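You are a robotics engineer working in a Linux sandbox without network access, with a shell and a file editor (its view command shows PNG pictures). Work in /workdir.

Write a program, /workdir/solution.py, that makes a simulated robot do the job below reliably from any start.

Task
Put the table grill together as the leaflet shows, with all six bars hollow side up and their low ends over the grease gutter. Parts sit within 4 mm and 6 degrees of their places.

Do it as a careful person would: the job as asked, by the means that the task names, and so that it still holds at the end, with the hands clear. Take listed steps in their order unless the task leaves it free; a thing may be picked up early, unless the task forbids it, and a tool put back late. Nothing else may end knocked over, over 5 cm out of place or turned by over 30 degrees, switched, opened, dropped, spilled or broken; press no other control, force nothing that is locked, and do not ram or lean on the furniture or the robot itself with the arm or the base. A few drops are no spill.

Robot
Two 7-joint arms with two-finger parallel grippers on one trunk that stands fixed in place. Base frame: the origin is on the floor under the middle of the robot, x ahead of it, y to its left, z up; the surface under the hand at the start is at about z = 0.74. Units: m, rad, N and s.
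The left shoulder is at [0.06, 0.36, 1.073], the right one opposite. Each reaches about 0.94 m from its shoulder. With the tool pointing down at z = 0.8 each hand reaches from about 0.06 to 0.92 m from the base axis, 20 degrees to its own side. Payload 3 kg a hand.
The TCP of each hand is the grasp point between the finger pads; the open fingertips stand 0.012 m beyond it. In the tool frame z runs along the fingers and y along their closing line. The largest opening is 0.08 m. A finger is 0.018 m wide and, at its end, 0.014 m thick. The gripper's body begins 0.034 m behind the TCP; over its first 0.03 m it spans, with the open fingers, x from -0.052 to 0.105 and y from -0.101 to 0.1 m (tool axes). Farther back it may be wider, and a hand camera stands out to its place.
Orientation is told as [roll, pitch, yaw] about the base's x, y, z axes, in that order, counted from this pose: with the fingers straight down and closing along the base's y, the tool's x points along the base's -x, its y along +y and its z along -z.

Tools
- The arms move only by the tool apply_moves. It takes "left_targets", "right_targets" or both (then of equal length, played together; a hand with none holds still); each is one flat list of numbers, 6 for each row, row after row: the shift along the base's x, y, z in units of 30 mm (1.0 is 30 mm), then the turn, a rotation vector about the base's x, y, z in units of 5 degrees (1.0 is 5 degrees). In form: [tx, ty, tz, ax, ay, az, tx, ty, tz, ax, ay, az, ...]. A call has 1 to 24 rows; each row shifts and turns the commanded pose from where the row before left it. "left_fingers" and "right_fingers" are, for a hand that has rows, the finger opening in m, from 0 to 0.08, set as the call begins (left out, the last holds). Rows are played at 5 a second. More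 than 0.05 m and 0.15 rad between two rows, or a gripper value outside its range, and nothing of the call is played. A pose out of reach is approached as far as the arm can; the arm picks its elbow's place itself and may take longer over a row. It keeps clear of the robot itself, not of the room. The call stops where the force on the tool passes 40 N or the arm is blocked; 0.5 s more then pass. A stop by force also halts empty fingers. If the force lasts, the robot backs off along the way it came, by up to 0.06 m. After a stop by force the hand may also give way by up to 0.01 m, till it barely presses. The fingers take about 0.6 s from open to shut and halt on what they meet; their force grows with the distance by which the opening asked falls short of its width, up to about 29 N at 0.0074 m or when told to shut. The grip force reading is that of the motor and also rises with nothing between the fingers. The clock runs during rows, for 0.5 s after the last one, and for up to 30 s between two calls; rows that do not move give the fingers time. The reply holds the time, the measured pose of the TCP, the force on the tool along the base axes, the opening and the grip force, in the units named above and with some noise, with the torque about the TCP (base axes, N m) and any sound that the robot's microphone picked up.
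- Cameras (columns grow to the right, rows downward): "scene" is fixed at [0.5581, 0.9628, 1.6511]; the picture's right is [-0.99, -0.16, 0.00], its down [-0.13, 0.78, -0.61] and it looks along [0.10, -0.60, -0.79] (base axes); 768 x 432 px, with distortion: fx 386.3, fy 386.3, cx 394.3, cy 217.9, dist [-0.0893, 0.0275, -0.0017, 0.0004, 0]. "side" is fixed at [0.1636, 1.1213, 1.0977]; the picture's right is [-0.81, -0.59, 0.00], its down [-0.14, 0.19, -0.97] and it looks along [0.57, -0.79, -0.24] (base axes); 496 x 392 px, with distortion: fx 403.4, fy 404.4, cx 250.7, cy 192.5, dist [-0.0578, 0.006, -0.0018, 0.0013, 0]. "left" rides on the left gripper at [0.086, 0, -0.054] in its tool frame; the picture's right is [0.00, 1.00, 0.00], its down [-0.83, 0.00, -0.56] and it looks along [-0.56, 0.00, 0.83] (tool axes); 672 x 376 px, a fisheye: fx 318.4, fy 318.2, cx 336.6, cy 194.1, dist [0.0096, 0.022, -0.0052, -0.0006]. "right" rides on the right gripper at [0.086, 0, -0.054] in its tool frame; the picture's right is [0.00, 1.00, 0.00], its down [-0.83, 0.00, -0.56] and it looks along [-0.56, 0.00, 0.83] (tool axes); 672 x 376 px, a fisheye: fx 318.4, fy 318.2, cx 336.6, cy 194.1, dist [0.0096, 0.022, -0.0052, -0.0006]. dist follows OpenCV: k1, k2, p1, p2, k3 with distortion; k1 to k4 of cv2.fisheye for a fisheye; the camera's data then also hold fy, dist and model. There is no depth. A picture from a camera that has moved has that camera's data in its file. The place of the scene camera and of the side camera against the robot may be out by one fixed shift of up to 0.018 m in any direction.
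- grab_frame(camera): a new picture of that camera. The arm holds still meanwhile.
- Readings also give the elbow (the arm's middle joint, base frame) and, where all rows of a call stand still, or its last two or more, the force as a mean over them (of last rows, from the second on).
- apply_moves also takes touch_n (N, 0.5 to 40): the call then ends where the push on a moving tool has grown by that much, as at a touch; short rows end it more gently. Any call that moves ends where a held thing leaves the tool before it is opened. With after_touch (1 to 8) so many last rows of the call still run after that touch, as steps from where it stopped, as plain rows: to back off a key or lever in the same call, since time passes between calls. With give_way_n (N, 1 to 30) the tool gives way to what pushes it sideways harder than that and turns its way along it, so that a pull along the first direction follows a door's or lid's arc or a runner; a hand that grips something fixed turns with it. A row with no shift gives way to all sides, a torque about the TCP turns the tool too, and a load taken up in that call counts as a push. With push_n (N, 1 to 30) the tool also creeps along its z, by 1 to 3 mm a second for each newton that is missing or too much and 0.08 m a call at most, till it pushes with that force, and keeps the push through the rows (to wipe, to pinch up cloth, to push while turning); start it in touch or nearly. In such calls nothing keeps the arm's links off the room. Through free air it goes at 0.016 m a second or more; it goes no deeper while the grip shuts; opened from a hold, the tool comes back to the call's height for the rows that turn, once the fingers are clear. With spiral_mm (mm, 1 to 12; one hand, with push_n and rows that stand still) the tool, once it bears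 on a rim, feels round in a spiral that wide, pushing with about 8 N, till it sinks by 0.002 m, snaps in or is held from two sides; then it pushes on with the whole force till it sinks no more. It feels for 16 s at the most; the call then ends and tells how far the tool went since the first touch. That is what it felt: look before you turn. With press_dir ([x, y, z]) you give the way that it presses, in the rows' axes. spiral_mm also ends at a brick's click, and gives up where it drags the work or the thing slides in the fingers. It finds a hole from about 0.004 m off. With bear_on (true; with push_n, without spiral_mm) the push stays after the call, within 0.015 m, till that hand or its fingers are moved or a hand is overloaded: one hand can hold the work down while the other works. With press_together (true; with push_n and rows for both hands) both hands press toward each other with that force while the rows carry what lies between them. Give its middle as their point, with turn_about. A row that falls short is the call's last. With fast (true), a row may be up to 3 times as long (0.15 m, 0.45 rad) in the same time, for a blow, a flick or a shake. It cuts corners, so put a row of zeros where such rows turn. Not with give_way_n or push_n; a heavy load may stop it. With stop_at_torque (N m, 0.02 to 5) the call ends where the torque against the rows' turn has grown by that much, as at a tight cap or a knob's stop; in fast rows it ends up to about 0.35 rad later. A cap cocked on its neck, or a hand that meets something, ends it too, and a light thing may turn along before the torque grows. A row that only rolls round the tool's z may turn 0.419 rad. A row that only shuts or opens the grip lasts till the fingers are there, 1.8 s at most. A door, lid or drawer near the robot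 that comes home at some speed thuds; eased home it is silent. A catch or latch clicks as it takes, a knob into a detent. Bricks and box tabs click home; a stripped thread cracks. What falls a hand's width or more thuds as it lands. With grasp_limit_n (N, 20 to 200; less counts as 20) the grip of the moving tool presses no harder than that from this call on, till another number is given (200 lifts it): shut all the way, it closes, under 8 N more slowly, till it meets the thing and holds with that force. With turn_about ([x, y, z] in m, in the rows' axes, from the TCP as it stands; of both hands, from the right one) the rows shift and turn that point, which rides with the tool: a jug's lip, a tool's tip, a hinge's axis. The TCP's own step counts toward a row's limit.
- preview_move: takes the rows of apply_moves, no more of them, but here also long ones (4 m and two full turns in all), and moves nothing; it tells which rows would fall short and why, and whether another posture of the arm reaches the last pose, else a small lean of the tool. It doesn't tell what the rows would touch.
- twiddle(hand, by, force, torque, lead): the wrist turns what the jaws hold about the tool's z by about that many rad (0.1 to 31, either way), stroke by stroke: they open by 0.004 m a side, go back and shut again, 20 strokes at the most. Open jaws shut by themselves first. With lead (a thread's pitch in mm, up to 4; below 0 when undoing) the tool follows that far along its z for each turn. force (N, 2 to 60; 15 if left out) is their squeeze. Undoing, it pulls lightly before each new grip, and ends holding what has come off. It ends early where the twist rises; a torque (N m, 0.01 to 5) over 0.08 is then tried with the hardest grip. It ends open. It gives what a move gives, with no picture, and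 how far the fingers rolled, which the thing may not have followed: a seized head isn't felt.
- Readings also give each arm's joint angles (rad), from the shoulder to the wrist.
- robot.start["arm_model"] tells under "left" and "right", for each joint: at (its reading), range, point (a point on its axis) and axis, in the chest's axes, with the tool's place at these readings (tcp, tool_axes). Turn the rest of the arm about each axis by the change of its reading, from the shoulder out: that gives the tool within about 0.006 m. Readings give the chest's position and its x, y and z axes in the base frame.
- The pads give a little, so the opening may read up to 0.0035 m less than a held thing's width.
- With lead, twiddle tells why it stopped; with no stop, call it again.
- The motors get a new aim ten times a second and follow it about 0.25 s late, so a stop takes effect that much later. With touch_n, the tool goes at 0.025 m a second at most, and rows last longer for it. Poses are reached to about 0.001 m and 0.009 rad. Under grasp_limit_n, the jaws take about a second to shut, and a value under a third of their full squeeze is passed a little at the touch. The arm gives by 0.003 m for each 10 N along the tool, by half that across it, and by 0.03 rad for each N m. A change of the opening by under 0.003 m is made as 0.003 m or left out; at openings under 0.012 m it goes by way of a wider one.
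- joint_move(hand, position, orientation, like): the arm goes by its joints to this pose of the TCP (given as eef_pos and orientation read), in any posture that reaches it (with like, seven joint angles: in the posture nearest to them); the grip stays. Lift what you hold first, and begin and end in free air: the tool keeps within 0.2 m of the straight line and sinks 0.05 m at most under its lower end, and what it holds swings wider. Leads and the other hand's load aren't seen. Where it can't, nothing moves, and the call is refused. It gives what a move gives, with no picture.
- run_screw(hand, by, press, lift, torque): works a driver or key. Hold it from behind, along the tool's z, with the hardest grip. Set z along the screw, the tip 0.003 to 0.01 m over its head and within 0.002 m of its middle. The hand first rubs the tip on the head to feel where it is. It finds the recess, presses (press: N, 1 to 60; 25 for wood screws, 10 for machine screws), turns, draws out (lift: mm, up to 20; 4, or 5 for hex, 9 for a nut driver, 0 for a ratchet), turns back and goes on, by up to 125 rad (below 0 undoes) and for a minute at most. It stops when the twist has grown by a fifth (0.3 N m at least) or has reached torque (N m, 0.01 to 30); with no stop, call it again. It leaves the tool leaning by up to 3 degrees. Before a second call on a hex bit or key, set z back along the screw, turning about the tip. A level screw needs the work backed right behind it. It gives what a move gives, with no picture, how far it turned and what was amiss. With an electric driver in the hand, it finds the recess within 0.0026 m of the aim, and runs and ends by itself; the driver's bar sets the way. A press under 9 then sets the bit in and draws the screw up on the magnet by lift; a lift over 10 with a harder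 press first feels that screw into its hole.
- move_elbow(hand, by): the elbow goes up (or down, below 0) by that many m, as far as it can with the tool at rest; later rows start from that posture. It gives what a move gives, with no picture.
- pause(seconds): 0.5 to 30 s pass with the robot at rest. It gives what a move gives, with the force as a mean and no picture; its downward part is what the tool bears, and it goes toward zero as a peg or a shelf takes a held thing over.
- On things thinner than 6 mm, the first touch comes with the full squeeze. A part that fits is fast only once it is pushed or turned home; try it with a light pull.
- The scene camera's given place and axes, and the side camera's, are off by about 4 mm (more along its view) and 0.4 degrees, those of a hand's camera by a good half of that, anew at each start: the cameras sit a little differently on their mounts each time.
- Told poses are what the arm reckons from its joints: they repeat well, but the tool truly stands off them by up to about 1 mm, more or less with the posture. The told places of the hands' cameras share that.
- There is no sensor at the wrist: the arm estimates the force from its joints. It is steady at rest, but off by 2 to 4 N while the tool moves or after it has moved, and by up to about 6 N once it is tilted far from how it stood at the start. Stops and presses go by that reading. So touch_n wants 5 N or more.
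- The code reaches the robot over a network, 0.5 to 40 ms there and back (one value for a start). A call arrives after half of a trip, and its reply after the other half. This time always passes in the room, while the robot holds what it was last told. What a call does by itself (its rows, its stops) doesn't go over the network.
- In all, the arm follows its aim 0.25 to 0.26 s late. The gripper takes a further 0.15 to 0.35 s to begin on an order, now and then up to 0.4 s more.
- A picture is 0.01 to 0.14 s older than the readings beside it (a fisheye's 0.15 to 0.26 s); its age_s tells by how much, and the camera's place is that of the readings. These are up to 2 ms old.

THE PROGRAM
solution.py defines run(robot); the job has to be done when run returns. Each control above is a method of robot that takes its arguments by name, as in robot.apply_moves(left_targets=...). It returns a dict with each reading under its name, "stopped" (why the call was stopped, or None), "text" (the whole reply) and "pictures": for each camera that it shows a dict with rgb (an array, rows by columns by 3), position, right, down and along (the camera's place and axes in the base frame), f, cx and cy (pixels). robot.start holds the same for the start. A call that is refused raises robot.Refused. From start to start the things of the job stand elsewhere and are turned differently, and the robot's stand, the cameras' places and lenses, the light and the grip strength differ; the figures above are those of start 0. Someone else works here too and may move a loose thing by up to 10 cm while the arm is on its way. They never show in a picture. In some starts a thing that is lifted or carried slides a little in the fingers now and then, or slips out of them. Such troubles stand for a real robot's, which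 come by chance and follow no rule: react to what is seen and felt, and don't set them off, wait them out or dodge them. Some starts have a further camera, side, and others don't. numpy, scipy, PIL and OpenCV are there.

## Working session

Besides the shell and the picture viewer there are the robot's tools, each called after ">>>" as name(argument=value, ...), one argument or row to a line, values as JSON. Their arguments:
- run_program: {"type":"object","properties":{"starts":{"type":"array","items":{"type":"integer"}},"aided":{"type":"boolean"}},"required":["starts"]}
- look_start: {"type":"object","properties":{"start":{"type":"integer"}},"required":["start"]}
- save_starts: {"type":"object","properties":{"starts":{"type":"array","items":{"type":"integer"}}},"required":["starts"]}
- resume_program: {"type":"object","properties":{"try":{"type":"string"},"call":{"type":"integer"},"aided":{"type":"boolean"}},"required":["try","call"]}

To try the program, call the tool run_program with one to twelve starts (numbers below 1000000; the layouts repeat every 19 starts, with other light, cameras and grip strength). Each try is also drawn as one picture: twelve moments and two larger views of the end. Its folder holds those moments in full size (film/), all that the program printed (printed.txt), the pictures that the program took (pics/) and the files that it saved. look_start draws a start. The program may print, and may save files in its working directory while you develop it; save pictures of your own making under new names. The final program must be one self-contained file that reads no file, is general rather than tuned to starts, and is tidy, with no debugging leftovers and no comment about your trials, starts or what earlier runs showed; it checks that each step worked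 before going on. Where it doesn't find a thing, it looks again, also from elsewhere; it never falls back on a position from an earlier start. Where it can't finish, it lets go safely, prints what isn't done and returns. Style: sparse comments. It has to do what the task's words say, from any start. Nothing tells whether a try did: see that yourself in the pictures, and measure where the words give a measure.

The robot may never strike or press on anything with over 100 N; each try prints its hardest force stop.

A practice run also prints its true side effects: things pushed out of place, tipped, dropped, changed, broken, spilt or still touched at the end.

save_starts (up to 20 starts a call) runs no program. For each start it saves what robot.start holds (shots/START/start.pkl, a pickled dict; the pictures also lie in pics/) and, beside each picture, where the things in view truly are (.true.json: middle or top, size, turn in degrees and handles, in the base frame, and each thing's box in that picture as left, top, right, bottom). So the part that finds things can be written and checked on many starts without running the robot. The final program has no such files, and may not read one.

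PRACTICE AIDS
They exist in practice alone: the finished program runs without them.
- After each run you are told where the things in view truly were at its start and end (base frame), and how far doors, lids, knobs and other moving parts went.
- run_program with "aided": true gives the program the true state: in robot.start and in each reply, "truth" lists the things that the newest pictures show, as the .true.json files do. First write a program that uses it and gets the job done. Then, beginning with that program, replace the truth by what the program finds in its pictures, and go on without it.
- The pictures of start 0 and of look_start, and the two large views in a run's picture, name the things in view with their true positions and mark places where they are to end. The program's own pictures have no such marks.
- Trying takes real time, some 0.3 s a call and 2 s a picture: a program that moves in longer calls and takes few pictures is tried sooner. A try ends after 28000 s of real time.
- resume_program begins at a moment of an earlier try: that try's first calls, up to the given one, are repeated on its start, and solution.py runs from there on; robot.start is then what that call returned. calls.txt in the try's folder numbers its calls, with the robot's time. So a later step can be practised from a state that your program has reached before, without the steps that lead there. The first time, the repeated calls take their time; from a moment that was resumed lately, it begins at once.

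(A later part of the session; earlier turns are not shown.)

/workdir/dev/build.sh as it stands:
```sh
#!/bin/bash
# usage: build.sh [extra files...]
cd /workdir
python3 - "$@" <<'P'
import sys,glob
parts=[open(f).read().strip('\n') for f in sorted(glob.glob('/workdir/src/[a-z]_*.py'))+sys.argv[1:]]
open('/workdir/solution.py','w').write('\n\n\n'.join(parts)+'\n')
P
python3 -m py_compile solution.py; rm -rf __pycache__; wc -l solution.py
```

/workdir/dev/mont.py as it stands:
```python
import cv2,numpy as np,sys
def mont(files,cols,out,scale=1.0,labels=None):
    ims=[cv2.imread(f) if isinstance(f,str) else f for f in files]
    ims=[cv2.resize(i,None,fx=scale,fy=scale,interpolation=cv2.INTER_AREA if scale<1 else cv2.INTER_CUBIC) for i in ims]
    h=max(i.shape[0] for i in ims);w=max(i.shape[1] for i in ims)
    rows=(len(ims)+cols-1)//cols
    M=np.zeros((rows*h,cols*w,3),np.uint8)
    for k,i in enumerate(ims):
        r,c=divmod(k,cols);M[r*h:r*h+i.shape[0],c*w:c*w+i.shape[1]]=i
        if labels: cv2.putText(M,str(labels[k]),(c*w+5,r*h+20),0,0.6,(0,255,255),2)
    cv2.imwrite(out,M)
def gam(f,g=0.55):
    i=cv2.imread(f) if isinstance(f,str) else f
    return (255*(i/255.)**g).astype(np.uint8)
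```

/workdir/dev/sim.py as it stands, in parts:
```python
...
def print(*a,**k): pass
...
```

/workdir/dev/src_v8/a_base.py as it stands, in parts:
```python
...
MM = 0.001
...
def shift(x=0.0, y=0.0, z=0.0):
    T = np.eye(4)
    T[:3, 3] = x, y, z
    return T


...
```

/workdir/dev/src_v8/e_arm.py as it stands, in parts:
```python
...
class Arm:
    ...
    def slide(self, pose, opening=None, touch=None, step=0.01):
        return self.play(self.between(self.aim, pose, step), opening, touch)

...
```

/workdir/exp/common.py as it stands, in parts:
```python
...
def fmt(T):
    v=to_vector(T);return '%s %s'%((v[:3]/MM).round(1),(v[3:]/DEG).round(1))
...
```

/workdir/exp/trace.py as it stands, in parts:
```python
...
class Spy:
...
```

```bash
cd /workdir && cat src/e_arm.py; for f in exp/common.py exp/trace.py exp/fresh.py exp/x22.py dev/mkresume.py dev/ed.py dev/lib.py; do echo "#### $f"; cut -c1-200 $f | head -70; done
```

```text
class Trouble(Exception):
    """A step did not work out, and can be tried again."""


class Stuck(Exception):
    """There is no way to go on."""


CAMERA = np.array([0.086, 0, -0.054])
SIGHT = np.array([-np.sin(27 * DEG), 0, np.cos(27 * DEG)])


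class Arm:
    SPAN = 0.708
    TWIST = 150 * DEG
    CLEAR_Z = TABLE_Z + 0.18

    def __init__(self, robot, name):
        self.robot, self.name = robot, name
        self.side = 1 if name == "left" else -1
        self.shoulder = np.array(robot.start["chest position"]) + robot.start["arm_model"][name]["point"][1]
        self.home = shift(0.42, self.side * 0.56, 1.06) @ DOWNWARD
        self.read(robot.start)
        self.aim, self.easy_posture = self.pose, list(self.joints)
        picture = robot.start["pictures"][name]
        axes = Rotation.from_matrix(np.array([picture["right"], picture["down"], picture["along"]]).T)
        self.mount = inv(self.pose) @ from_vector(np.r_[picture["position"], axes.as_rotvec()])

    def read(self, reply):
        self.pose = shift(*reply[self.name + "_eef_pos"])
        self.pose[:3, :3] = Rotation.from_euler("xyz", reply[self.name + "_orientation"]).as_matrix() @ DOWNWARD[:3, :3]
        self.opening = reply[self.name + "_gripper_width"]
        self.joints = reply[self.name + "_joint angles"]

    def look(self):
        return View(self.robot.grab_frame(camera=self.name)["pictures"][self.name], self.pose, self.opening, self.mount)

    def slack(self, poses):
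        """How much nearer than the arm's full stretch these tool poses are."""
        axis = poses[..., :3, 2]
        back = self.shoulder - poses[..., :3, 3] + 0.2069 * axis
        along = (back * axis).sum(-1)
        aside = np.linalg.norm(back - along[..., None] * axis, axis=-1)
        return self.SPAN - np.hypot(along, aside - 0.088)

    def heading(self, poses):
        """The tool's yaw, unwound to the wrist's range, and its distance from that range's middle."""
        out = poses[..., :2, 3] - self.shoulder[:2]
        middle = np.arctan2(out[..., 1], out[..., 0]) - self.side * 45 * DEG
        twist = wrap(np.arctan2(-poses[..., 1, 0] - poses[..., 0, 1], poses[..., 1, 1] - poses[..., 0, 0]) - middle)
        return middle + twist, np.abs(twist)

    def reaches(self, pose, stretch=0.0):
        return self.slack(pose) > -stretch and self.heading(pose)[1] < self.TWIST + 20 * stretch

    def drawn_in(self, pose):
        """The pose, moved towards the shoulder as far as it takes to reach it."""
        inward = unit(self.shoulder[:2] - pose[:2, 3])
        while self.slack(pose) < -0.004:
            pose = shift(*0.004 * inward) @ pose
        return pose

    def between(self, a, b, step):
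        ends = []
        for pose in (a, b):
            yaw = self.heading(pose)[0]
            ends.append(np.r_[pose[:3, 3], yaw, to_vector(turn(z=-yaw) @ pose @ DOWNWARD)[3:]])
        change = ends[1] - ends[0]
        count = int(max(np.linalg.norm(change[:3]) / step, np.linalg.norm(change[3:]) / min(3 * step, 0.12))) + 1
        return [shift(*v[:3]) @ turn(z=v[3]) @ turn(*v[4:]) @ DOWNWARD for v in np.linspace(*ends, count + 1)[1:]]

    def play(self, poses, opening=None, touch=None):
        """Runs through the poses and comes to rest. Tells whether nothing stopped the arm."""
        rows, last = [], self.aim
        for pose in poses:
            move, spin = pose[:3, 3] - last[:3, 3], to_vector(pose @ inv(last))[3:]
            count = int(max(np.linalg.norm(move) / 0.048, np.linalg.norm(spin) / 0.14)) + 1
            rows += [np.r_[move / 0.03, spin / (5 * DEG)] / count] * count
            last = pose
        rows += [np.zeros(6)] * 2
        options = {} if touch is None else {"touch_n": touch}
        if opening is not None:
            options[self.name + "_fingers"] = float(opening)
        for i in range(0, len(rows), 24):
            reply = self.robot.apply_moves(**{self.name + "_targets": np.ravel(rows[i:i + 24]).tolist()}, **options)
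            self.read(reply)
            if reply["stopped"]:
                self.aim = self.pose
                return False
        miss = to_vector(inv(last) @ self.pose)
        self.aim = last @ from_vector(miss * (0.3 if np.abs(miss[:3]).max() < 3 * MM else 1.0))
        return True

    def slide(self, pose, opening=None, touch=None, step=0.01):
        return self.play(self.between(self.aim, pose, step), opening, touch)

    def follow(self, corners, step):
        return self.play(sum((self.between(a, b, step) for a, b in zip([self.aim] + corners, corners)), []))

    def fingers(self, opening):
        self.play([self.aim] * 2, opening)

    def travel(self, pose, opening=None):
        """Goes to a pose by way of the free air over the table's things."""
        corners = [self.aim] + [shift(z=max(self.CLEAR_Z - T[2, 3], 0)) @ T for T in (self.aim, pose)]
        path = self.between(*corners[:2], 0.02) + self.between(*corners[1:], 0.04)
        if not self.play([self.drawn_in(T) for T in path], opening):
            raise Trouble(f"the {self.name} arm was stopped on its way")
        if pose[2, 3] < self.CLEAR_Z and not self.feel_to(pose):
            raise Trouble(f"the {self.name} hand met something")

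    def unwind(self):
        """Goes back to an easy posture if the upper arm has turned far round."""
        if max(abs(self.joints[0]), abs(self.joints[2])) > 1.8:
            self.travel(self.home)
            self.read(self.robot.joint_move(hand=self.name, position=self.home[:3, 3].tolist(),
                                            orientation=[0.0, 0.0, 0.0], like=self.easy_posture))
            self.aim = self.pose

    def feel_to(self, pose, within=2 * MM):
        """A guarded straight move. One stop may be noise in the force reading, so it tries twice."""
        return any(self.slide(pose, touch=7.0) or np.linalg.norm((self.pose - pose)[:3, 3]) < within for _ in range(2))

    def overlook(self, point, tool, opening=None, distance=0.28):
        """Takes a picture of a point from above, with about the yaw of a given tool pose."""
        for tilt in (15, 5, -5, -15):
            pose = turn(z=self.heading(tool)[0]) @ turn(y=tilt * DEG) @ DOWNWARD
            pose = shift(*point - carry(pose, CAMERA + distance * SIGHT)) @ pose
            pose[2, 3] = max(pose[2, 3], self.CLEAR_Z)
            if self.slack(pose) > -0.02:
                break
        self.travel(pose, opening)
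        return self.look()
#### exp/common.py
np.set_printoptions(suppress=True,precision=1,linewidth=200)
RAIL_SET = joined([(RAIL_STAND, np.eye(4))] + [(RAIL, seat) for seat in RAIL_SEATS])
BAR_SET = joined([(BAR_STAND, np.eye(4))] + [(BAR, seat) for seat in BAR_SEATS])
def yaw_of(T): return np.arctan2(T[1, 0], T[0, 0])
def tpose(c,yaw,z=0.74): return shift(c[0],c[1],z)@turn(z=yaw*DEG)
def things(robot,cams=('scene',)):
    T=[]
    for c in cams: T+=robot.grab_frame(camera=c).get('truth',[])
    return T
def truelayout(T0):
    T=[]
    for t in T0:
        if not any(o['name']==t['name'] and o['centre']==t['centre'] for o in T): T.append(t)
    g=lambda n:[t for t in T if t['name']==n];L={}
    t=g('table brazier')[0];L['brazier']=tpose(t['centre'],t['yaw'])@shift(y=0.018)
    t=g('coal pan')[0];L['pan']=tpose(t['centre'],t['yaw'])
    t=g('grease gutter')[0];L['gutter']=tpose(t['centre'],t['yaw'])
    r=g('notched rail');L['rails']=tpose(np.mean([t['centre'] for t in r],0),r[0]['yaw'])
    r=g('grill bar');L['bars']=tpose(np.mean([t['centre'] for t in r],0),r[0]['yaw']+90)
    return L
def fmt(T):
    v=to_vector(T);return '%s %s'%((v[:3]/MM).round(1),(v[3:]/DEG).round(1))
def grip(x,y,z,tilt): return shift(x*MM,y*MM,z*MM)@turn(y=tilt*DEG)@DOWNWARD
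import json,pickle
LOG=[]
_look=Arm.look
def look(self):
    v=_look(self);LOG.append(dict(arm=self.name,tool=self.pose.tolist(),opening=self.opening,mount=self.mount.tolist()));json.dump(LOG,open('log.json','w'));return v
Arm.look=look
#### exp/trace.py
import time,traceback
T0=time.time()
_Fit=Fit.__init__
NAMES={id(BRAZIER):'brazier',id(PAN):'pan',id(GUTTER):'gutter',id(RAIL):'rail',id(FLAT_RAIL):'flat',id(BAR):'bar',id(BAR_SET):'barset',id(RAIL_SET):'railset'}
OUT=open('trace.txt','w')
JOB=[]
NCALL=[0]
def say(*a): print(*a,file=OUT,flush=True)
_whole=Scene.whole
def whole(self,thing,*a):
    s=_whole(self,thing,*a);s.label=NAMES.get(id(thing.shape),thing.name)+'+';return s
Scene.whole=whole
def finit(self,shape,guess,views,doubt,*a,**k):
    _Fit(self,shape,guess,views,doubt,*a,**k)
    name=getattr(shape,'label',None) or NAMES.get(id(shape),'set')
    say('     fit',name,'v',[getattr(v,'n',-1) for v in views],'d',fmt(inv(guess)@self.pose),'sup %.2f n %d'%(self.support,self.count),'m %.2f'%self.merit)
    FITS.append(dict(shape=name.rstrip('+'),views=[getattr(v,'n',-1) for v in views],pose=self.pose.tolist(),support=float(self.support)));json.dump(FITS,open('fits.json','w'))
FITS=[]
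Fit.__init__=finit
_look2=Arm.look
def look2(self):
    v=_look2(self);v.n=len(LOG)-1
    if TRUTH:
        LOG[-1]['truth']=[[t['name'],t['centre'],t['yaw'],t.get('tilt'),t.get('foot_top_z')] for t in TRUTH[0]]
        for p in (JOB[0].scene.riders(self) if JOB and JOB[0].scene else []):
            c=[t for t in TRUTH[0] if p.name.split()[-1] in t['name']]
            mid=carry(p.pose,[0,0,p.kind.top/2])
            if c: t=min(c,key=lambda t:np.linalg.norm(t['centre']-mid));c=np.array(t['centre']);say('   truth held',v.n,p.name,(carry(inv(self.pose),c)/MM).round(1),'off',(((c-mid)@p.pose[:3,:3])/MM).
    return v
TRUTH=[]
Arm.look=look2
_play=Arm.play
def play(self,poses,opening=None,touch=None):
    ok=_play(self,poses,opening,touch)
    e=inv(poses[-1])@self.pose
    if not ok or opening is not None or touch or np.linalg.norm(e[:3,3])>0.0015: say('       play',NCALL[0],self.name,'ok' if ok else 'STOP',touch,'miss',fmt(e),'F',FORCE.get(self.name),'w %.1f'%(self
    return ok
Arm.play=play
def show(x):
    if isinstance(x,Berth): return 'berth(%s %s %s)'%(x.carrier and x.carrier.name,x.place,fmt(x.seat))
    if isinstance(x,list): return str([show(y) for y in x])
    return x.name if hasattr(x,'name') else fmt(x) if isinstance(x,np.ndarray) and x.shape==(4,4) else str(x)[:30]
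def snapshot():
    j=JOB[0]
    if j.scene.front is None: return
    S=j.scene;idx={id(t):i for i,t in enumerate(S.things)};idx.update({id(a):a.name for a in j.arms})
    SNAPS.append(dict(v=1,call=NCALL[0],view=len(LOG),front=list(S.front),mounts=[a.mount.tolist() for a in j.arms],things=[dict(seat=None if t.seat is None else t.seat.tolist(),carrier=idx.get(id(t.c
    for k in ('goal','origin'):
        b=getattr(j,k,None);SNAPS[-1][k]=b and [b.seat.tolist(),idx.get(id(b.carrier)),b.place and int(b.place)]
    r=j.arms[0].robot.start;SNAPS[-1]['extra']=json.loads(json.dumps({k:r[k] for k in ('arm_model','chest position')},default=lambda a:a.tolist()))
    json.dump(SNAPS,open('snaps.json','w'))
SNAPS=[];Q={};FORCE={}
def traced(name):
    f=getattr(Job,name)
    def g(self,*a,**k):
        if not JOB: JOB.append(self)
        say(name,' '.join(show(x) for x in a),'call %d t %.0f cpu %.0f'%(NCALL[0],time.time()-T0,time.process_time()),'q',*[np.round(q,1) for q in Q.values()]);snapshot()
        try: return f(self,*a,**k)
        except (Trouble,Stuck) as e:
            if not hasattr(e,'said'): e.said=1;say('!!',type(e).__name__,e)
            raise
        finally:
            if name=='inspect':
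                for p in a[1]:
                    if p.place is not None: say('  => error',p.name,p.place,fmt(min((inv(p.kind.places[p.place])@p.seat@h for h in HALF_TURNS),key=lambda T:-T[0,0])))
    setattr(Job,name,g)
for n in ('survey','find','pick','place','let_go','inspect','drag','arrange','finish','nudge','adjust','draw_out','put_back','hand_over'):
    if hasattr(Job,n): traced(n)
class Spy:
    def __init__(s,r): s.r=r;s.start=r.start;s.Refused=r.Refused
#### exp/fresh.py
EXTRA={'arm_model': {'left': {'at': [0.07714, 0.06702, 0.05288, 1.99596, -0.00419, 1.07879, 0.13299], 'range': [[-2.86234, 2.86234], [-1.72788, 1.72788], [-2.86234, 2.86234], [0.10472, 3.03687], [-2.8
_spy=Spy.__init__
def spy(s,r):
    _spy(s,r)
    if 'arm_model' not in r.start or not {'left','right'}<=set(r.start.get('pictures',{})):
        s.start=dict(EXTRA,**r.start);s.start['pictures']={a:r.grab_frame(camera=a)['pictures'][a] for a in ('left','right')}
Spy.__init__=spy
#### exp/x22.py
_survey=Job.survey
def survey(self):
    _survey(self);S=self.scene
    for p,k in zip(S.parts[:3],(0,0,1)): p.seat,p.carrier,p.place,p.lost=p.kind.places[k],S.brazier,k,False
    S.brazier.seat=None
Job.survey=survey
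def blockers(self,*seen):
    return [(t.shape,t.pose) for t in self.things if not t.held and not any(o and (o.lost or o in seen) for o in (t,t.carrier))]
#### dev/mkresume.py
import sys,json,glob,pickle
d=glob.glob('/workdir/runs/'+sys.argv[1]+'*')[0];call=int(sys.argv[2])
s=[x for x in json.load(open(d+'/snaps.json')) if x['call']<=call][-1]
n=int(d.split('start')[-1].split('_')[0])
st=pickle.load(open(f'/workdir/shots/{n%19}/start.pkl','rb'))
import numpy as np
def plain(x):
    if isinstance(x,dict): return {k:plain(v) for k,v in x.items()}
    if isinstance(x,(list,tuple,np.ndarray)): return [plain(v) for v in x]
    return x.item() if hasattr(x,'item') else x
s['extra']=s.get('extra') or {k:plain(st[k]) for k in ('arm_model','chest position')}
open('/workdir/exp/state.py','w').write('STATE='+repr(s)+'''
def restore(self):
    if not JOB: JOB.append(self)
    S=self.scene;S.front=tuple(STATE['front']);T=list(S.things);self.overview=True
    if not STATE.get('v'): T[1],T[2]=T[2],T[1]
    for a,m in zip(self.arms,STATE['mounts']): a.mount[:]=m
    for t,d in zip(T,STATE['things']):
        c=d['carrier'];t.seat=d['seat'] and np.array(d['seat']);t.place=d['place'];t.lost=d['lost']
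        if d.get('flat'): t.become(FLAT_KIND)
        t.carrier=None if c is None else {a.name:a for a in self.arms}[c] if isinstance(c,str) else T[c]
    for k in ('goal','origin'):
        b=STATE.get(k)
        if b: setattr(self,k,Berth(np.array(b[0]),None if b[1] is None else T[b[1]],b[2]))
    self.arranged=True
    if 'after_restore' in globals(): after_restore(self)
Job.survey=restore
_spy=Spy.__init__
def spy(s,r):
    _spy(s,r);s.start=dict(STATE['extra'],**r.start);NCALL[0]=%d
    s.start['pictures']={a:r.grab_frame(camera=a)['pictures'][a] for a in ('left','right')}
Spy.__init__=spy
'''%call)
print('snapshot at call',s['call'])
#### dev/ed.py
def sub(f,a,b,n=1):
    f='/workdir/'+(f if '/' in f else 'src/'+[x for x in __import__('os').listdir('/workdir/src') if x.startswith(f+'_')][0])
    s=open(f).read();assert s.count(a)>=1,(f,a);open(f,'w').write(s.replace(a,b) if n==0 else s.replace(a,b,n))
def between(f,a,b,new):
    f='/workdir/'+(f if '/' in f else 'src/'+[x for x in __import__('os').listdir('/workdir/src') if x.startswith(f+'_')][0])
    s=open(f).read();i=s.index(a);j=s.index(b,i) if b else len(s);open(f,'w').write(s[:i]+new+s[j:])
#### dev/lib.py
import sys,json,glob,re,pickle,os,time
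src=''.join(open(f).read() for f in sorted(glob.glob('/workdir/src/[a-z]_*.py')))
exec(compile(src,'all_src','exec'),globals())
from mont import mont,gam
RAIL_SET = joined([(RAIL_STAND, np.eye(4))] + [(RAIL, seat) for seat in RAIL_SEATS])
BAR_SET = joined([(BAR_STAND, np.eye(4))] + [(BAR, seat) for seat in BAR_SEATS])
def yaw_of(T): return np.arctan2(T[1, 0], T[0, 0])
NOM=None
def nominal(p,tool):
    return inv(tool)@from_vector(np.r_[p['position'],Rotation.from_matrix(np.array([p['right'],p['down'],p['along']]).T).as_rotvec()])
def loadview(f,mount,opening,tool):
    f=f[:-4] if f.endswith('.png') else f
    p=json.load(open(f+'.json'));p['rgb']=cv2.imread(f+'.png')[...,::-1].copy()
    v=View(p,tool,opening,nominal(p,tool) if mount is None else mount);v.name=os.path.basename(f)
    return v
def overlay(v,items,scale=2,g=0.6,r=2.5,blockers=()):
    im=gam(np.clip(v.image[...,::-1],0,255).astype(np.uint8),g);im=cv2.resize(im,None,fx=scale,fy=scale,interpolation=cv2.INTER_CUBIC)
    for sh,T in items:
        e=Edges(v,sh,T,3,blockers);d,q=e.nearest(r)
        for p,dd,qq,o in zip(e.pixels,d,q,e.outline):
            c=(0,255,0) if qq>0.2 and abs(dd)<0.7 else (0,255,255) if qq>0.2 else (0,0,255)
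            cv2.circle(im,tuple(int(round(a*16)) for a in (p+0.5)*scale-0.5),16,c,-1,cv2.LINE_AA,4)
    return im
def tpose(c,yaw,z=0.74): return shift(c[0],c[1],z)@turn(z=yaw*DEG)
def toolpose(pos,ori):
    T=shift(*pos);T[:3,:3]=Rotation.from_euler('xyz',ori).as_matrix()@DOWNWARD[:3,:3];return T
def startviews(s):
    st=pickle.load(open(f'/workdir/shots/{s}/start.pkl','rb'));V=[]
    for h in ('left','right'):
        V.append(View(st['pictures'][h],toolpose(st[h+'_eef_pos'],st[h+'_orientation']),st[h+'_gripper_width'],nominal(st['pictures'][h],toolpose(st[h+'_eef_pos'],st[h+'_orientation']))))
    return V
def truth(s):
    out=[]
    for f in glob.glob(f'/workdir/shots/{s}/pics/*.true.json'):
        for t in json.load(open(f))['things']:
            if not any(o['name']==t['name'] and o['centre']==t['centre'] for o in out): out.append(t)
    return out
def layout(s):
    T=truth(s);g=lambda n:[t for t in T if t['name']==n];L={}
    t=g('table brazier')[0];L['brazier']=tpose(t['centre'],t['yaw'])@shift(y=0.018)
    t=g('coal pan')[0];L['pan']=tpose(t['centre'],t['yaw'])
    t=g('grease gutter')[0];L['gutter']=tpose(t['centre'],t['yaw'])
    r=g('notched rail');L['rails']=tpose(np.mean([t['centre'] for t in r],0),r[0]['yaw'])
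    r=g('grill bar');L['bars']=tpose(np.mean([t['centre'] for t in r],0),r[0]['yaw']+90)
    return L
def perr(A,B,sym=True):
    d=to_vector(inv(B)@A);y=wrap(yaw_of(A)-yaw_of(B))
    if sym: y=wrap(2*y)/2
    return np.r_[(A[:3,3]-B[:3,3])/MM,y/DEG]
class FakeRobot:
    def __init__(s,n): s.start=pickle.load(open(f'/workdir/shots/{n}/start.pkl','rb'))
EDGE={4:.57,5:.57,9:.57,10:.57,7:.62}
def mkscene(front,*poses):
    S=Scene();S.front=front
    for t,p in zip([t for t in S.things if t.lost],poses): t.seat=p;t.lost=False
    return S
def loadscene(s,arm):
    S=Scene();S.front=s['front'] and tuple(s['front']);T=list(S.things)
    if not s.get('v'): T[1],T[2]=T[2],T[1]
    for t,d in zip(T,s['things']):
        c=d['carrier'];t.seat=d['seat'] and np.array(d['seat']);t.place=d['place'];t.lost=d['lost']
        if d.get('flat'): t.become(FLAT_KIND)
        t.carrier=None if c is None else arm(c) if isinstance(c,str) else T[c]
    return S
def truescene(s):
    L=layout(s);return mkscene((EDGE.get(s,.52),0),L['brazier'],L['bars'],L['rails'],L['pan'],L['gutter'])
def runviews(d,recal=False):
    d=glob.glob('/workdir/runs/'+d+'*')[0];log=json.load(open(d+'/log.json'))
    F=[f for f in sorted(glob.glob(d+'/pics/*.png')) if re.search(r'_(left|right)\.png',f) and not os.path.basename(f).startswith('000')]
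    last={l['arm']:np.array(l['mount']) for l in log}
```

```bash
cd /workdir && cat > exp/x30.py <<'P'
def run(robot):
    robot=Spy(robot)
    print(robot.start['text'][:900])
    arm=Arm(robot,'left')
    def rep(tag):
        r=robot.grab_frame(camera='left');robot.grab_frame(camera='scene')
        print(tag,'open %.1f'%(arm.opening/MM),fmt(arm.pose),[(t['name'],t['centre'],t['yaw'],t.get('tilt')) for t in r.get('truth',[]) if 'rail' in t['name']])
    rep('start')
    for i in range(5):
        arm.slide(shift(z=0.008)@arm.aim,step=0.005);rep(i)
P
dev/build.sh exp/common.py exp/trace.py exp/fresh.py exp/x30.py; sed -n 70,120p exp/trace.py | cut -c1-220
```

```text
1857 solution.py
    def __init__(s,r): s.r=r;s.start=r.start;s.Refused=r.Refused
    def __getattr__(s,n):
        f=getattr(s.r,n)
        def g(**k):
            NCALL[0]+=1;r=f(**k)
            if 'truth' in r and n=='grab_frame': TRUTH[:]=[r['truth']]
            Q.update({a:r[a+'_joint angles'] for a in ('left','right') if a+'_joint angles' in r})
            FORCE.update({a:np.array(r[a+'_contact_force']) for a in ('left','right') if a+'_contact_force' in r})
            if r.get('stopped'): say('       stopped',NCALL[0],str(r['stopped'])[:200])
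            for l in r.get('text','').split('\n'):
                if any(w in l.lower() for w in ('sound','thud','click','hear','short')): say('       text',NCALL[0],l[:200])
            return r
        return g
_run=run
def run(robot):
    try: _run(Spy(robot))
    except Exception: say(traceback.format_exc());print(traceback.format_exc()[-300:])
    print('real %.0f cpu %.0f'%(time.time()-T0,time.process_time()))
```

>>> resume_program(
  try="080_start389",
  call=125,
  aided=true,
)

```text
start 389: the program ran to its end; ended at 278 s after 19 calls; force stops 0; side effects: none; picture: runs/081_start389/film.png
truly, at the start (base frame, m): table brazier middle [0.813, 0.06, 0.789], turned -85.0 degrees; coal pan middle [0.749, 0.505, 0.754], turned 57.0 degrees; grease gutter middle [0.623, 0.169, 0.75], turned -86.0 degrees; notched rail middle [0.821, 0.329, 0.771], turned 6.0 degrees; notched rail middle [0.827, 0.279, 0.771], turned 6.0 degrees; grill bar middle [0.742, -0.182, 0.769], turned -95.0 degrees; grill bar middle [0.738, -0.222, 0.769], turned -95.0 degrees; grill bar middle [0.734, -0.262, 0.769], turned -95.0 degrees; grill bar middle [0.731, -0.301, 0.769], turned -95.0 degrees; grill bar middle [0.727, -0.341, 0.769], turned -95.0 degrees; grill bar middle [0.724, -0.381, 0.769], turned -95.0 degrees; slotted block middle [0.824, 0.304, 0.752], turned -84.0 degrees; notched block middle [0.733, -0.281, 0.754], turned -95.0 degrees
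truly, at the end (base frame, m): table brazier middle [0.695, 0.062, 0.789], turned -85.0 degrees; coal pan middle [0.713, 0.063, 0.778], turned 96.0 degrees; grease gutter middle [0.603, 0.308, 0.75], turned -90.0 degrees; notched rail middle [0.761, 0.315, 0.767], turned 14.0 degrees; notched rail middle [0.654, 0.058, 0.823], turned -85.0 degrees; grill bar middle [0.742, -0.182, 0.769], turned -95.0 degrees; grill bar middle [0.738, -0.222, 0.769], turned -95.0 degrees; grill bar middle [0.734, -0.262, 0.769], turned -95.0 degrees; grill bar middle [0.731, -0.301, 0.769], turned -95.0 degrees; grill bar middle [0.727, -0.341, 0.769], turned -95.0 degrees; grill bar middle [0.724, -0.381, 0.769], turned -95.0 degrees; slotted block middle [0.824, 0.303, 0.752], turned -84.0 degrees
clock: 270.9
left_eef_pos: [0.7964, 0.324, 0.7751]
left_orientation: [-0.002, -0.003, 0.249]
left_contact_force: [-0.2, 1.9, 1.5]
left_mean force: [-0.22, 1.95, 1.43]
left_wrist_torque: [-0.27, -0.13, 0.12]
left_gripper_width: 0.054
left_gripper_force: 0.0
left_joint angles: [0.103, 0.984, -0.072, 1.326, 0.082, 0.829, 0.257]
left_elbow: [0.368, 0.334, 1.1791]
right_eef_pos: [0.4203, -0.5607, 1.0604]
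right_orientation: [-0.004, -0.004, 0.002]
right_contact_force: [1.2, -0.3, -0.6]
right_mean force: [1.19, -0.26, -0.59]
right_wrist_torque: [0.09, -0.07, 0.04]
right_gripper_width: 0.0796
right_gripper_force: 0.0
right_joint angles: [-0.051, -0.442, -0.431, 2.513, -0.211, 1.038, -0.339]
right_elbow: [-0.009, -0.3912, 1.3909]
left joints allow a turn about the tool's z of: [4.363, -2.094]
chest position: [-0.0001, 0.0001, 1.073]
chest axes: [[1.0, 0.0, 0.0], [0.0, 1.0, 0.0], [0.0, 0.0, 1.0]]
start open 54.0 [796.4 324.  775.1] [-22.3 178.4  -0.1] [('notched rail', [0.761, 0.315, 0.767], 14.0, 90), ('notched rail', [0.654, 0.058, 0.823], -85.0, 0)]
0 open 54.0 [796.  324.1 783.3] [-22.3 178.4  -0.1] [('notched rail', [0.761, 0.315, 0.767], 14.0, 90), ('notched rail', [0.654, 0.058, 0.823], -85.0, 0)]
1 open 54.0 [796.3 323.9 791.5] [-22.3 178.4  -0.1] [('notched rail', [0.761, 0.315, 0.767], 14.0, 90), ('notched rail', [0.654, 0.058, 0.823], -85.0, 0)]
2 open 54.0 [795.9 324.  799.6] [-22.3 178.4  -0.1] [('notched rail', [0.761, 0.315, 0.767], 14.0, 90), ('notched rail', [0.654, 0.058, 0.823], -85.0, 0)]
3 open 54.0 [796.  324.  807.4] [-22.3 178.4  -0.1] [('notched rail', [0.761, 0.315, 0.767], 14.0, 90), ('notched rail', [0.654, 0.058, 0.823], -85.0, 0)]
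4 open 54.0 [796.4 323.9 815. ] [-22.3 178.4  -0.1] [('notched rail', [0.761, 0.315, 0.767], 14.0, 90), ('notched rail', [0.654, 0.058, 0.823], -85.0, 0)]
```

>>> resume_program(
  try="080_start389",
  call=126,
  aided=true,
)

```text
start 389: the program ran to its end; ended at 280 s after 19 calls; force stops 0; side effects: grill rail is still touched; picture: runs/082_start389/film.png
truly, at the start (base frame, m): table brazier middle [0.813, 0.06, 0.789], turned -85.0 degrees; coal pan middle [0.749, 0.505, 0.754], turned 57.0 degrees; grease gutter middle [0.623, 0.169, 0.75], turned -86.0 degrees; notched rail middle [0.821, 0.329, 0.771], turned 6.0 degrees; notched rail middle [0.827, 0.279, 0.771], turned 6.0 degrees; grill bar middle [0.742, -0.182, 0.769], turned -95.0 degrees; grill bar middle [0.738, -0.222, 0.769], turned -95.0 degrees; grill bar middle [0.734, -0.262, 0.769], turned -95.0 degrees; grill bar middle [0.731, -0.301, 0.769], turned -95.0 degrees; grill bar middle [0.727, -0.341, 0.769], turned -95.0 degrees; grill bar middle [0.724, -0.381, 0.769], turned -95.0 degrees; slotted block middle [0.824, 0.304, 0.752], turned -84.0 degrees; notched block middle [0.733, -0.281, 0.754], turned -95.0 degrees
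truly, at the end (base frame, m): table brazier middle [0.695, 0.062, 0.789], turned -85.0 degrees; coal pan middle [0.713, 0.063, 0.778], turned 96.0 degrees; grease gutter middle [0.603, 0.308, 0.75], turned -90.0 degrees; notched rail middle [0.761, 0.315, 0.807], turned 14.0 degrees; notched rail middle [0.654, 0.058, 0.823], turned -85.0 degrees; grill bar middle [0.742, -0.182, 0.769], turned -95.0 degrees; grill bar middle [0.738, -0.222, 0.769], turned -95.0 degrees; grill bar middle [0.734, -0.262, 0.769], turned -95.0 degrees; grill bar middle [0.731, -0.301, 0.769], turned -95.0 degrees; grill bar middle [0.727, -0.341, 0.769], turned -95.0 degrees; grill bar middle [0.724, -0.381, 0.769], turned -95.0 degrees; slotted block middle [0.824, 0.303, 0.752], turned -84.0 degrees
clock: 272.6
left_eef_pos: [0.7963, 0.324, 0.7752]
left_orientation: [-0.004, -0.003, 0.249]
left_contact_force: [-1.9, 2.1, 3.1]
left_mean force: [-0.59, 2.07, 1.78]
left_wrist_torque: [-0.35, 0.06, 0.07]
left_gripper_width: 0.0418
left_gripper_force: 40.9
left_joint angles: [0.101, 0.984, -0.072, 1.326, 0.082, 0.831, 0.257]
left_elbow: [0.368, 0.335, 1.1791]
right_eef_pos: [0.4203, -0.5607, 1.0604]
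right_orientation: [-0.004, -0.004, 0.002]
right_contact_force: [1.2, -0.3, -0.6]
right_mean force: [1.17, -0.25, -0.61]
right_wrist_torque: [0.1, -0.06, 0.04]
right_gripper_width: 0.0796
right_gripper_force: 0.0
right_joint angles: [-0.051, -0.442, -0.431, 2.513, -0.211, 1.038, -0.339]
right_elbow: [-0.009, -0.3912, 1.3909]
left joints allow a turn about the tool's z of: [4.363, -2.094]
chest position: [-0.0001, 0.0001, 1.073]
chest axes: [[1.0, 0.0, 0.0], [0.0, 1.0, 0.0], [0.0, 0.0, 1.0]]
start open 41.8 [796.3 324.  775.2] [-22.3 178.4  -0.3] [('notched rail', [0.761, 0.315, 0.767], 14.0, 90), ('notched rail', [0.654, 0.058, 0.823], -85.0, 0)]
0 open 41.8 [795.9 324.  783.1] [-22.4 178.1  -0.1] [('notched rail', [0.761, 0.315, 0.774], 14.0, 90), ('notched rail', [0.654, 0.058, 0.823], -85.0, 0)]
1 open 41.8 [796.5 324.2 791.6] [-22.4 178.1  -0.1] [('notched rail', [0.761, 0.315, 0.783], 14.0, 90), ('notched rail', [0.654, 0.058, 0.823], -85.0, 0)]
2 open 41.8 [796.2 324.1 799.4] [-22.4 178.1  -0.1] [('notched rail', [0.761, 0.315, 0.791], 14.0, 90), ('notched rail', [0.654, 0.058, 0.823], -85.0, 0)]
3 open 41.8 [795.6 324.1 807. ] [-22.4 178.1  -0.1] [('notched rail', [0.76, 0.315, 0.799], 14.0, 90), ('notched rail', [0.654, 0.058, 0.823], -85.0, 0)]
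4 open 41.8 [796.1 324.1 815.2] [-22.4 178.1  -0.1] [('notched rail', [0.761, 0.315, 0.807], 14.0, 90), ('notched rail', [0.654, 0.058, 0.823], -85.0, 0)]
```

>>> resume_program(
  try="080_start389",
  call=127,
  aided=true,
)

```text
start 389: the program ran to its end; ended at 282 s after 19 calls; force stops 0; side effects: grill rail is still touched; picture: runs/083_start389/film.png
truly, at the start (base frame, m): table brazier middle [0.813, 0.06, 0.789], turned -85.0 degrees; coal pan middle [0.749, 0.505, 0.754], turned 57.0 degrees; grease gutter middle [0.623, 0.169, 0.75], turned -86.0 degrees; notched rail middle [0.821, 0.329, 0.771], turned 6.0 degrees; notched rail middle [0.827, 0.279, 0.771], turned 6.0 degrees; grill bar middle [0.742, -0.182, 0.769], turned -95.0 degrees; grill bar middle [0.738, -0.222, 0.769], turned -95.0 degrees; grill bar middle [0.734, -0.262, 0.769], turned -95.0 degrees; grill bar middle [0.731, -0.301, 0.769], turned -95.0 degrees; grill bar middle [0.727, -0.341, 0.769], turned -95.0 degrees; grill bar middle [0.724, -0.381, 0.769], turned -95.0 degrees; slotted block middle [0.824, 0.304, 0.752], turned -84.0 degrees; notched block middle [0.733, -0.281, 0.754], turned -95.0 degrees
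truly, at the end (base frame, m): table brazier middle [0.695, 0.062, 0.789], turned -85.0 degrees; coal pan middle [0.713, 0.063, 0.778], turned 96.0 degrees; grease gutter middle [0.603, 0.308, 0.75], turned -90.0 degrees; notched rail middle [0.761, 0.315, 0.846], turned 14.0 degrees; notched rail middle [0.654, 0.058, 0.823], turned -85.0 degrees; grill bar middle [0.742, -0.182, 0.769], turned -95.0 degrees; grill bar middle [0.738, -0.222, 0.769], turned -95.0 degrees; grill bar middle [0.734, -0.262, 0.769], turned -95.0 degrees; grill bar middle [0.731, -0.301, 0.769], turned -95.0 degrees; grill bar middle [0.727, -0.341, 0.769], turned -95.0 degrees; grill bar middle [0.724, -0.381, 0.769], turned -95.0 degrees; slotted block middle [0.824, 0.303, 0.752], turned -84.0 degrees
clock: 275.5
left_eef_pos: [0.7964, 0.3236, 0.8148]
left_orientation: [-0.002, -0.009, 0.249]
left_contact_force: [0.6, 1.9, -4.1]
left_mean force: [0.56, 1.58, -4.12]
left_wrist_torque: [-0.18, -0.2, -0.04]
left_gripper_width: 0.0418
left_gripper_force: 40.9
left_joint angles: [0.106, 0.906, -0.075, 1.36, 0.077, 0.869, 0.26]
left_elbow: [0.358, 0.334, 1.2031]
right_eef_pos: [0.4204, -0.5606, 1.0603]
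right_orientation: [-0.004, -0.004, 0.002]
right_contact_force: [1.0, -0.1, -0.6]
right_mean force: [1.13, -0.14, -0.63]
right_wrist_torque: [0.08, -0.09, 0.05]
right_gripper_width: 0.0796
right_gripper_force: 0.0
right_joint angles: [-0.051, -0.442, -0.431, 2.513, -0.211, 1.038, -0.339]
right_elbow: [-0.009, -0.3912, 1.3909]
left joints allow a turn about the tool's z of: [4.363, -2.094]
chest position: [0.0, 0.0001, 1.073]
chest axes: [[1.0, 0.0, -0.0001], [0.0, 1.0, 0.0], [0.0001, 0.0, 1.
start open 41.8 [796.4 323.6 814.8] [-22.3 178.1  -0.1] [('notched rail', [0.761, 0.314, 0.806], 14.0, 90), ('notched rail', [0.654, 0.058, 0.823], -85.0, 0)]
0 open 41.8 [796.5 323.6 823.3] [-22.3 178.1  -0.1] [('notched rail', [0.761, 0.315, 0.815], 14.0, 90), ('notched rail', [0.654, 0.058, 0.823], -85.0, 0)]
1 open 41.8 [796.2 323.6 831.1] [-22.3 178.1  -0.1] [('notched rail', [0.761, 0.315, 0.822], 14.0, 90), ('notched rail', [0.654, 0.058, 0.823], -85.0, 0)]
2 open 41.8 [796.6 323.7 839.4] [-22.3 178.1  -0.1] [('notched rail', [0.761, 0.315, 0.831], 14.0, 90), ('notched rail', [0.654, 0.058, 0.823], -85.0, 0)]
3 open 41.8 [796.2 324.  847. ] [-22.3 178.1  -0.1] [('notched rail', [0.761, 0.315, 0.838], 14.0, 90), ('notched rail', [0.654, 0.058, 0.823], -85.0, 0)]
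4 open 41.8 [796.3 324.2 854.7] [-22.3 178.1  -0.1] [('notched rail', [0.761, 0.315, 0.846], 14.0, 90), ('notched rail', [0.654, 0.058, 0.823], -85.0, 0)]
```

>>> resume_program(
  try="080_start389",
  call=128,
  aided=true,
)

```text
start 389: the program ran to its end; ended at 288 s after 19 calls; force stops 0; side effects: grill rail is still touched; picture: runs/084_start389/film.png
truly, at the start (base frame, m): table brazier middle [0.813, 0.06, 0.789], turned -85.0 degrees; coal pan middle [0.749, 0.505, 0.754], turned 57.0 degrees; grease gutter middle [0.623, 0.169, 0.75], turned -86.0 degrees; notched rail middle [0.821, 0.329, 0.771], turned 6.0 degrees; notched rail middle [0.827, 0.279, 0.771], turned 6.0 degrees; grill bar middle [0.742, -0.182, 0.769], turned -95.0 degrees; grill bar middle [0.738, -0.222, 0.769], turned -95.0 degrees; grill bar middle [0.734, -0.262, 0.769], turned -95.0 degrees; grill bar middle [0.731, -0.301, 0.769], turned -95.0 degrees; grill bar middle [0.727, -0.341, 0.769], turned -95.0 degrees; grill bar middle [0.724, -0.381, 0.769], turned -95.0 degrees; slotted block middle [0.824, 0.304, 0.752], turned -84.0 degrees; notched block middle [0.733, -0.281, 0.754], turned -95.0 degrees
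truly, at the end (base frame, m): table brazier middle [0.695, 0.062, 0.789], turned -85.0 degrees; coal pan middle [0.713, 0.063, 0.778], turned 96.0 degrees; grease gutter middle [0.603, 0.308, 0.75], turned -90.0 degrees; notched rail middle [0.713, 0.157, 1.009], turned -107.0 degrees; notched rail middle [0.654, 0.058, 0.823], turned -85.0 degrees; grill bar middle [0.742, -0.182, 0.769], turned -95.0 degrees; grill bar middle [0.738, -0.222, 0.769], turned -95.0 degrees; grill bar middle [0.734, -0.262, 0.769], turned -95.0 degrees; grill bar middle [0.731, -0.301, 0.769], turned -95.0 degrees; grill bar middle [0.727, -0.341, 0.769], turned -95.0 degrees; grill bar middle [0.724, -0.381, 0.769], turned -95.0 degrees; slotted block middle [0.824, 0.303, 0.752], turned -84.0 degrees
clock: 280.9
left_eef_pos: [0.7026, 0.1227, 0.9769]
left_orientation: [-0.004, 0.0, -1.849]
left_contact_force: [0.2, 0.4, -4.0]
left_wrist_torque: [-0.3, -0.11, 0.06]
left_gripper_width: 0.0418
left_gripper_force: 41.1
left_joint angles: [0.105, 0.525, 0.302, 1.599, -0.173, 1.049, -1.393]
left_elbow: [0.2829, 0.3119, 1.307]
right_eef_pos: [0.4205, -0.5604, 1.0605]
right_orientation: [-0.004, -0.004, 0.002]
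right_contact_force: [0.1, -0.5, 0.0]
right_wrist_torque: [0.2, -0.11, 0.09]
right_gripper_width: 0.0796
right_gripper_force: 0.1
right_joint angles: [-0.051, -0.442, -0.431, 2.513, -0.211, 1.038, -0.339]
right_elbow: [-0.0089, -0.3909, 1.3908]
left joints allow a turn about the tool's z of: [2.618, -3.665]
chest position: [0.0001, 0.0002, 1.073]
chest axes: [[1.0, 0.0, -0.0002], [0.0, 1.0, -0.0001], [0.0002, 0.0001, 1.0]]
start open 41.8 [702.6 122.7 976.9] [-143.6 -108.3    0.2] [('notched rail', [0.712, 0.157, 0.969], -106.0, 90), ('notched rail', [0.654, 0.058, 0.823], -85.0, 0)]
0 open 41.8 [702.5 122.  984.8] [144.1 107.6  -0. ] [('notched rail', [0.713, 0.157, 0.976], -107.0, 90), ('notched rail', [0.654, 0.058, 0.823], -85.0, 0)]
1 open 41.8 [702.6 121.8 993.2] [144.1 107.6  -0. ] [('notched rail', [0.713, 0.157, 0.985], -107.0, 90), ('notched rail', [0.654, 0.058, 0.823], -85.0, 0)]
2 open 41.8 [ 702.7  121.8 1000.8] [144.1 107.6  -0. ] [('notched rail', [0.713, 0.157, 0.992], -107.0, 90), ('notched rail', [0.654, 0.058, 0.823], -85.0, 0)]
3 open 41.8 [ 702.7  122.7 1008.9] [144.1 107.6  -0. ] [('notched rail', [0.713, 0.157, 1.001], -107.0, 90), ('notched rail', [0.654, 0.058, 0.823], -85.0, 0)]
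4 open 41.8 [ 702.9  122.4 1017.4] [144.1 107.6  -0. ] [('notched rail', [0.713, 0.157, 1.009], -107.0, 90), ('notched rail', [0.654, 0.058, 0.823], -85.0, 0)]
```

```bash
cd /workdir && cat runs/065_start366/printed.txt; ls runs/065_start366/pics | grep png | tail -42 | tr '\n' ' '; grep -n "366" -A3 dev/end*.txt | cut -c1-900 | head; ls runs | grep start366
```

```text
Trying again: the right arm was stopped on its way.
Trying again: the gutter has left the fingers.
Trying again: the right arm was stopped on its way.
Trying again: the bar has left the fingers.
Trying again: the bar is no longer where it was.
Trying again: the bar is no longer where it was.
Stopping: the bar could not be found.
Not in place: 4 x bar
272_left.png 275_right.png 277_right.png 280_right.png 283_left.png 286_right.png 288_right.png 292_left.png 294_left.png 297_right.png 299_right.png 301_right.png 304_right.png 308_right.png 310_right.png 312_right.png 315_left.png 318_right.png 320_right.png 322_right.png 325_right.png 328_left.png 330_left.png 332_left.png 334_left.png 337_right.png 339_right.png 343_left.png 345_left.png 347_left.png 350_right.png 353_left.png 355_left.png 359_right.png 361_right.png 364_left.png 367_right.png 369_right.png 372_left.png 374_left.png 378_right.png 380_right.png 065_start366
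```

View /workdir/runs/065_start366/film.png

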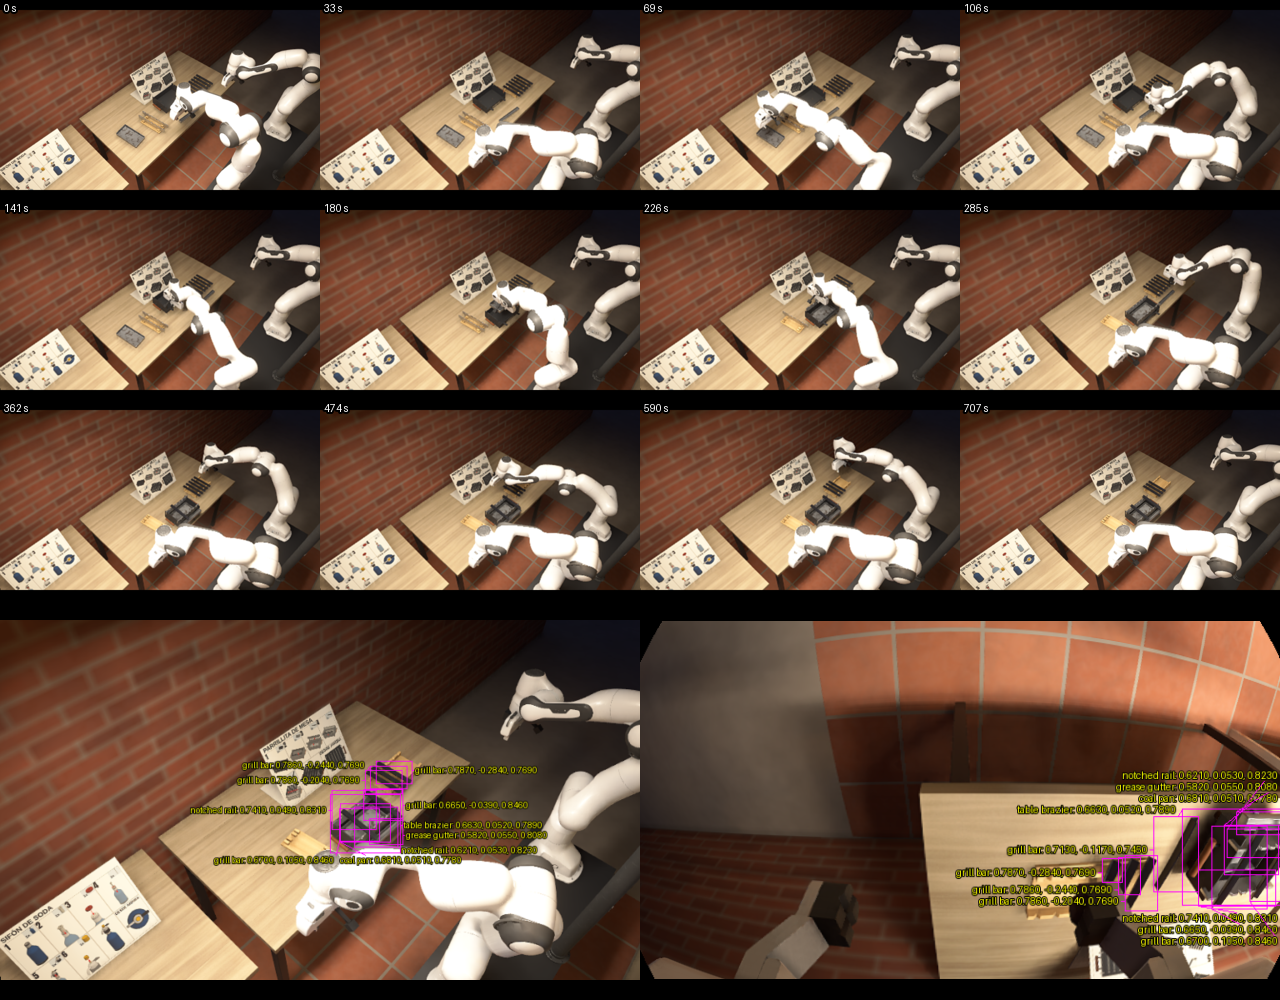

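```bash
cd /workdir && ls -t exp | head -20 | tr '\n' ' '; echo; tail -32 runs/061_start153/solution.py | cut -c1-240; echo ------; cat exp/short.py; cut -c1-240 exp/grade.py; tail -12 dev/lib.py | cut -c1-250
```

```text
x30.py short.py grade.py x25.py x24.py x23.py x22.py x21.py x20.py x19.py x18.py x17.py trace.py x16.py fresh.py x14.py raw1.py x15.py x13.py common.py 
            Q.update({a:r[a+'_joint angles'] for a in ('left','right') if a+'_joint angles' in r})
            FORCE.update({a:np.array(r[a+'_contact_force']) for a in ('left','right') if a+'_contact_force' in r})
            if r.get('stopped'): say('       stopped',NCALL[0],str(r['stopped'])[:200])
            for l in r.get('text','').split('\n'):
                if any(w in l.lower() for w in ('sound','thud','click','hear','short')): say('       text',NCALL[0],l[:200])
            return r
        return g
_run=run
def run(robot):
    try: _run(Spy(robot))
    except Exception: say(traceback.format_exc());print(traceback.format_exc()[-300:])
    print('real %.0f cpu %.0f'%(time.time()-T0,time.process_time()))


_pick=Job.pick
PLAN={}
def pick(self,arm,part,grip,goal):
    _pick(self,arm,part,grip,goal)
    if part.kind is RAIL_KIND:
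        if not PLAN:
            rng=np.random.default_rng(int(self.robot.start['left_eef_pos'][0]*1e5)+7);PLAN.update(n=int(rng.integers(2)),h=rng.uniform(0.05,0.1),y=rng.choice([-1,1])*rng.uniform(8,22)*MM)
        if PLAN['n']==0:
            PLAN['n']=-9;start=self.origin.pose
            arm.slide(shift(*start[:3,1]*PLAN['y']+(PLAN['h']-0.04)*UP)@arm.aim@turn(x=8*DEG));arm.fingers(0.014);arm.fingers(0.0)
            print('dropped',len(self.scene.todo(RAIL_KIND)),'h%.0f y%.0f'%(PLAN['h']/MM,PLAN['y']/MM))
        PLAN['n']-=1
Job.pick=pick
_adv=Job.advance
def advance(self):
    if self.scene.next_kind() is GUTTER_KIND: raise Stuck('enough')
    _adv(self)
Job.advance=advance
------
_advance=Job.advance
def advance(self):
    if self.scene.next_kind() is BAR_KIND and self.arranged and Planner(self.scene,self.arms).next_step(): raise Stuck('enough')
    _advance(self)
Job.advance=advance
_finish=Job.finish
def finish(self):
    _finish(self)
    T=[]
    for t in things(self.robot,('scene','left','right')):
        if not any(o['name']==t['name'] and o['centre']==t['centre'] for o in T): T.append(t)
    if not T: return
    b=[t for t in T if 'brazier' in t['name']][0];out=[]
    B=self.scene.brazier.pose;yaw=yaw_of(B) if abs(wrap(yaw_of(B)-b['yaw']*DEG))<1*DEG else b['yaw']*DEG
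    B=tpose(b['centre'],yaw/DEG)@shift(y=0.018)
    for k in (PAN_KIND,RAIL_KIND,GUTTER_KIND,BAR_KIND):
        e=[min(np.linalg.norm(carry(B@p,[0,0,k.top/2])-t['centre']) for p in k.places)/MM for t in T if k.name.split()[-1] in t['name'] and 'block' not in t['name']]
        out.append('%s %dx %.1f'%(k.name[:4],len(e),max(e or [-1])))
    print('GRADE',*out)
Job.finish=finish
    c=[t for t in V.log[i].get('truth',[]) if key in t[0] and 'block' not in t[0]]
    return min(c,key=lambda t:np.linalg.norm(t[1]-mid))[1:3] if c else None
def middle(thing,pose): return carry(pose,[0,0,thing.kind.top/2] if thing.kind else [0,-0.018,0.049])
SH=dict(brazier=BRAZIER,pan=PAN,gutter=GUTTER,rail=RAIL,bar=BAR)
def snapscene(V,call,arms):
    s=[x for x in json.load(open(V.dir+'/snaps.json')) if x['call']<=call][-1]
    return loadscene(s,lambda c:{a.name:a for a in arms}[c])
def fakearms(n=0):
    R=FakeRobot(n);return [Arm(R,'left'),Arm(R,'right')]
def fmt(T):
    v=to_vector(T);return '%s %s'%((v[:3]/MM).round(1),(v[3:]/DEG).round(1))
np.set_printoptions(suppress=True,precision=3,linewidth=200)
```

>>> save_starts(
  starts=[389,366],
)

```text
shots/389: start.pkl, pics/000_scene.true.json, pics/000_right.true.json, pics/000_left.true.json, pics/000_side.true.json
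shots/366: start.pkl, pics/000_scene.true.json, pics/000_right.true.json, pics/000_left.true.json, pics/000_side.true.json
```

```bash
cd /workdir && grep -n "def runviews" -A8 dev/lib.py | cut -c1-260; cat runs/080_start389/pics/190_left.json | cut -c1-600
```

```text
67:def runviews(d,recal=False):
68-    d=glob.glob('/workdir/runs/'+d+'*')[0];log=json.load(open(d+'/log.json'))
69-    F=[f for f in sorted(glob.glob(d+'/pics/*.png')) if re.search(r'_(left|right)\.png',f) and not os.path.basename(f).startswith('000')]
70-    last={l['arm']:np.array(l['mount']) for l in log}
71-    if recal or last['left'].shape!=(4,4):
72-        if recal or not os.path.exists(d+'/mounts.pkl'):
73-            for a in last:
74-                I=[i for i in range(6) if log[i]['arm']==a];m=loadview(F[I[0]],None,0.08,np.array(log[I[0]]['tool'])).mount
75-                calibrate([loadview(F[i],m,log[i]['opening'],np.array(log[i]['tool'])) for i in I]);last[a]=m
{"position": [0.7026, 0.3726, 1.0348], "right": [-0.0025, 1.0, 0.0001], "down": [0.9445, 0.0023, 0.3287], "along": [0.3287, 0.001, -0.9445], "f": 318.4, "cx": 336.6, "cy": 194.1, "fy": 318.2, "dist": [0.0096, 0.022, -0.0052, -0.0006], "model": "fisheye", "age_s": 0.248}
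```

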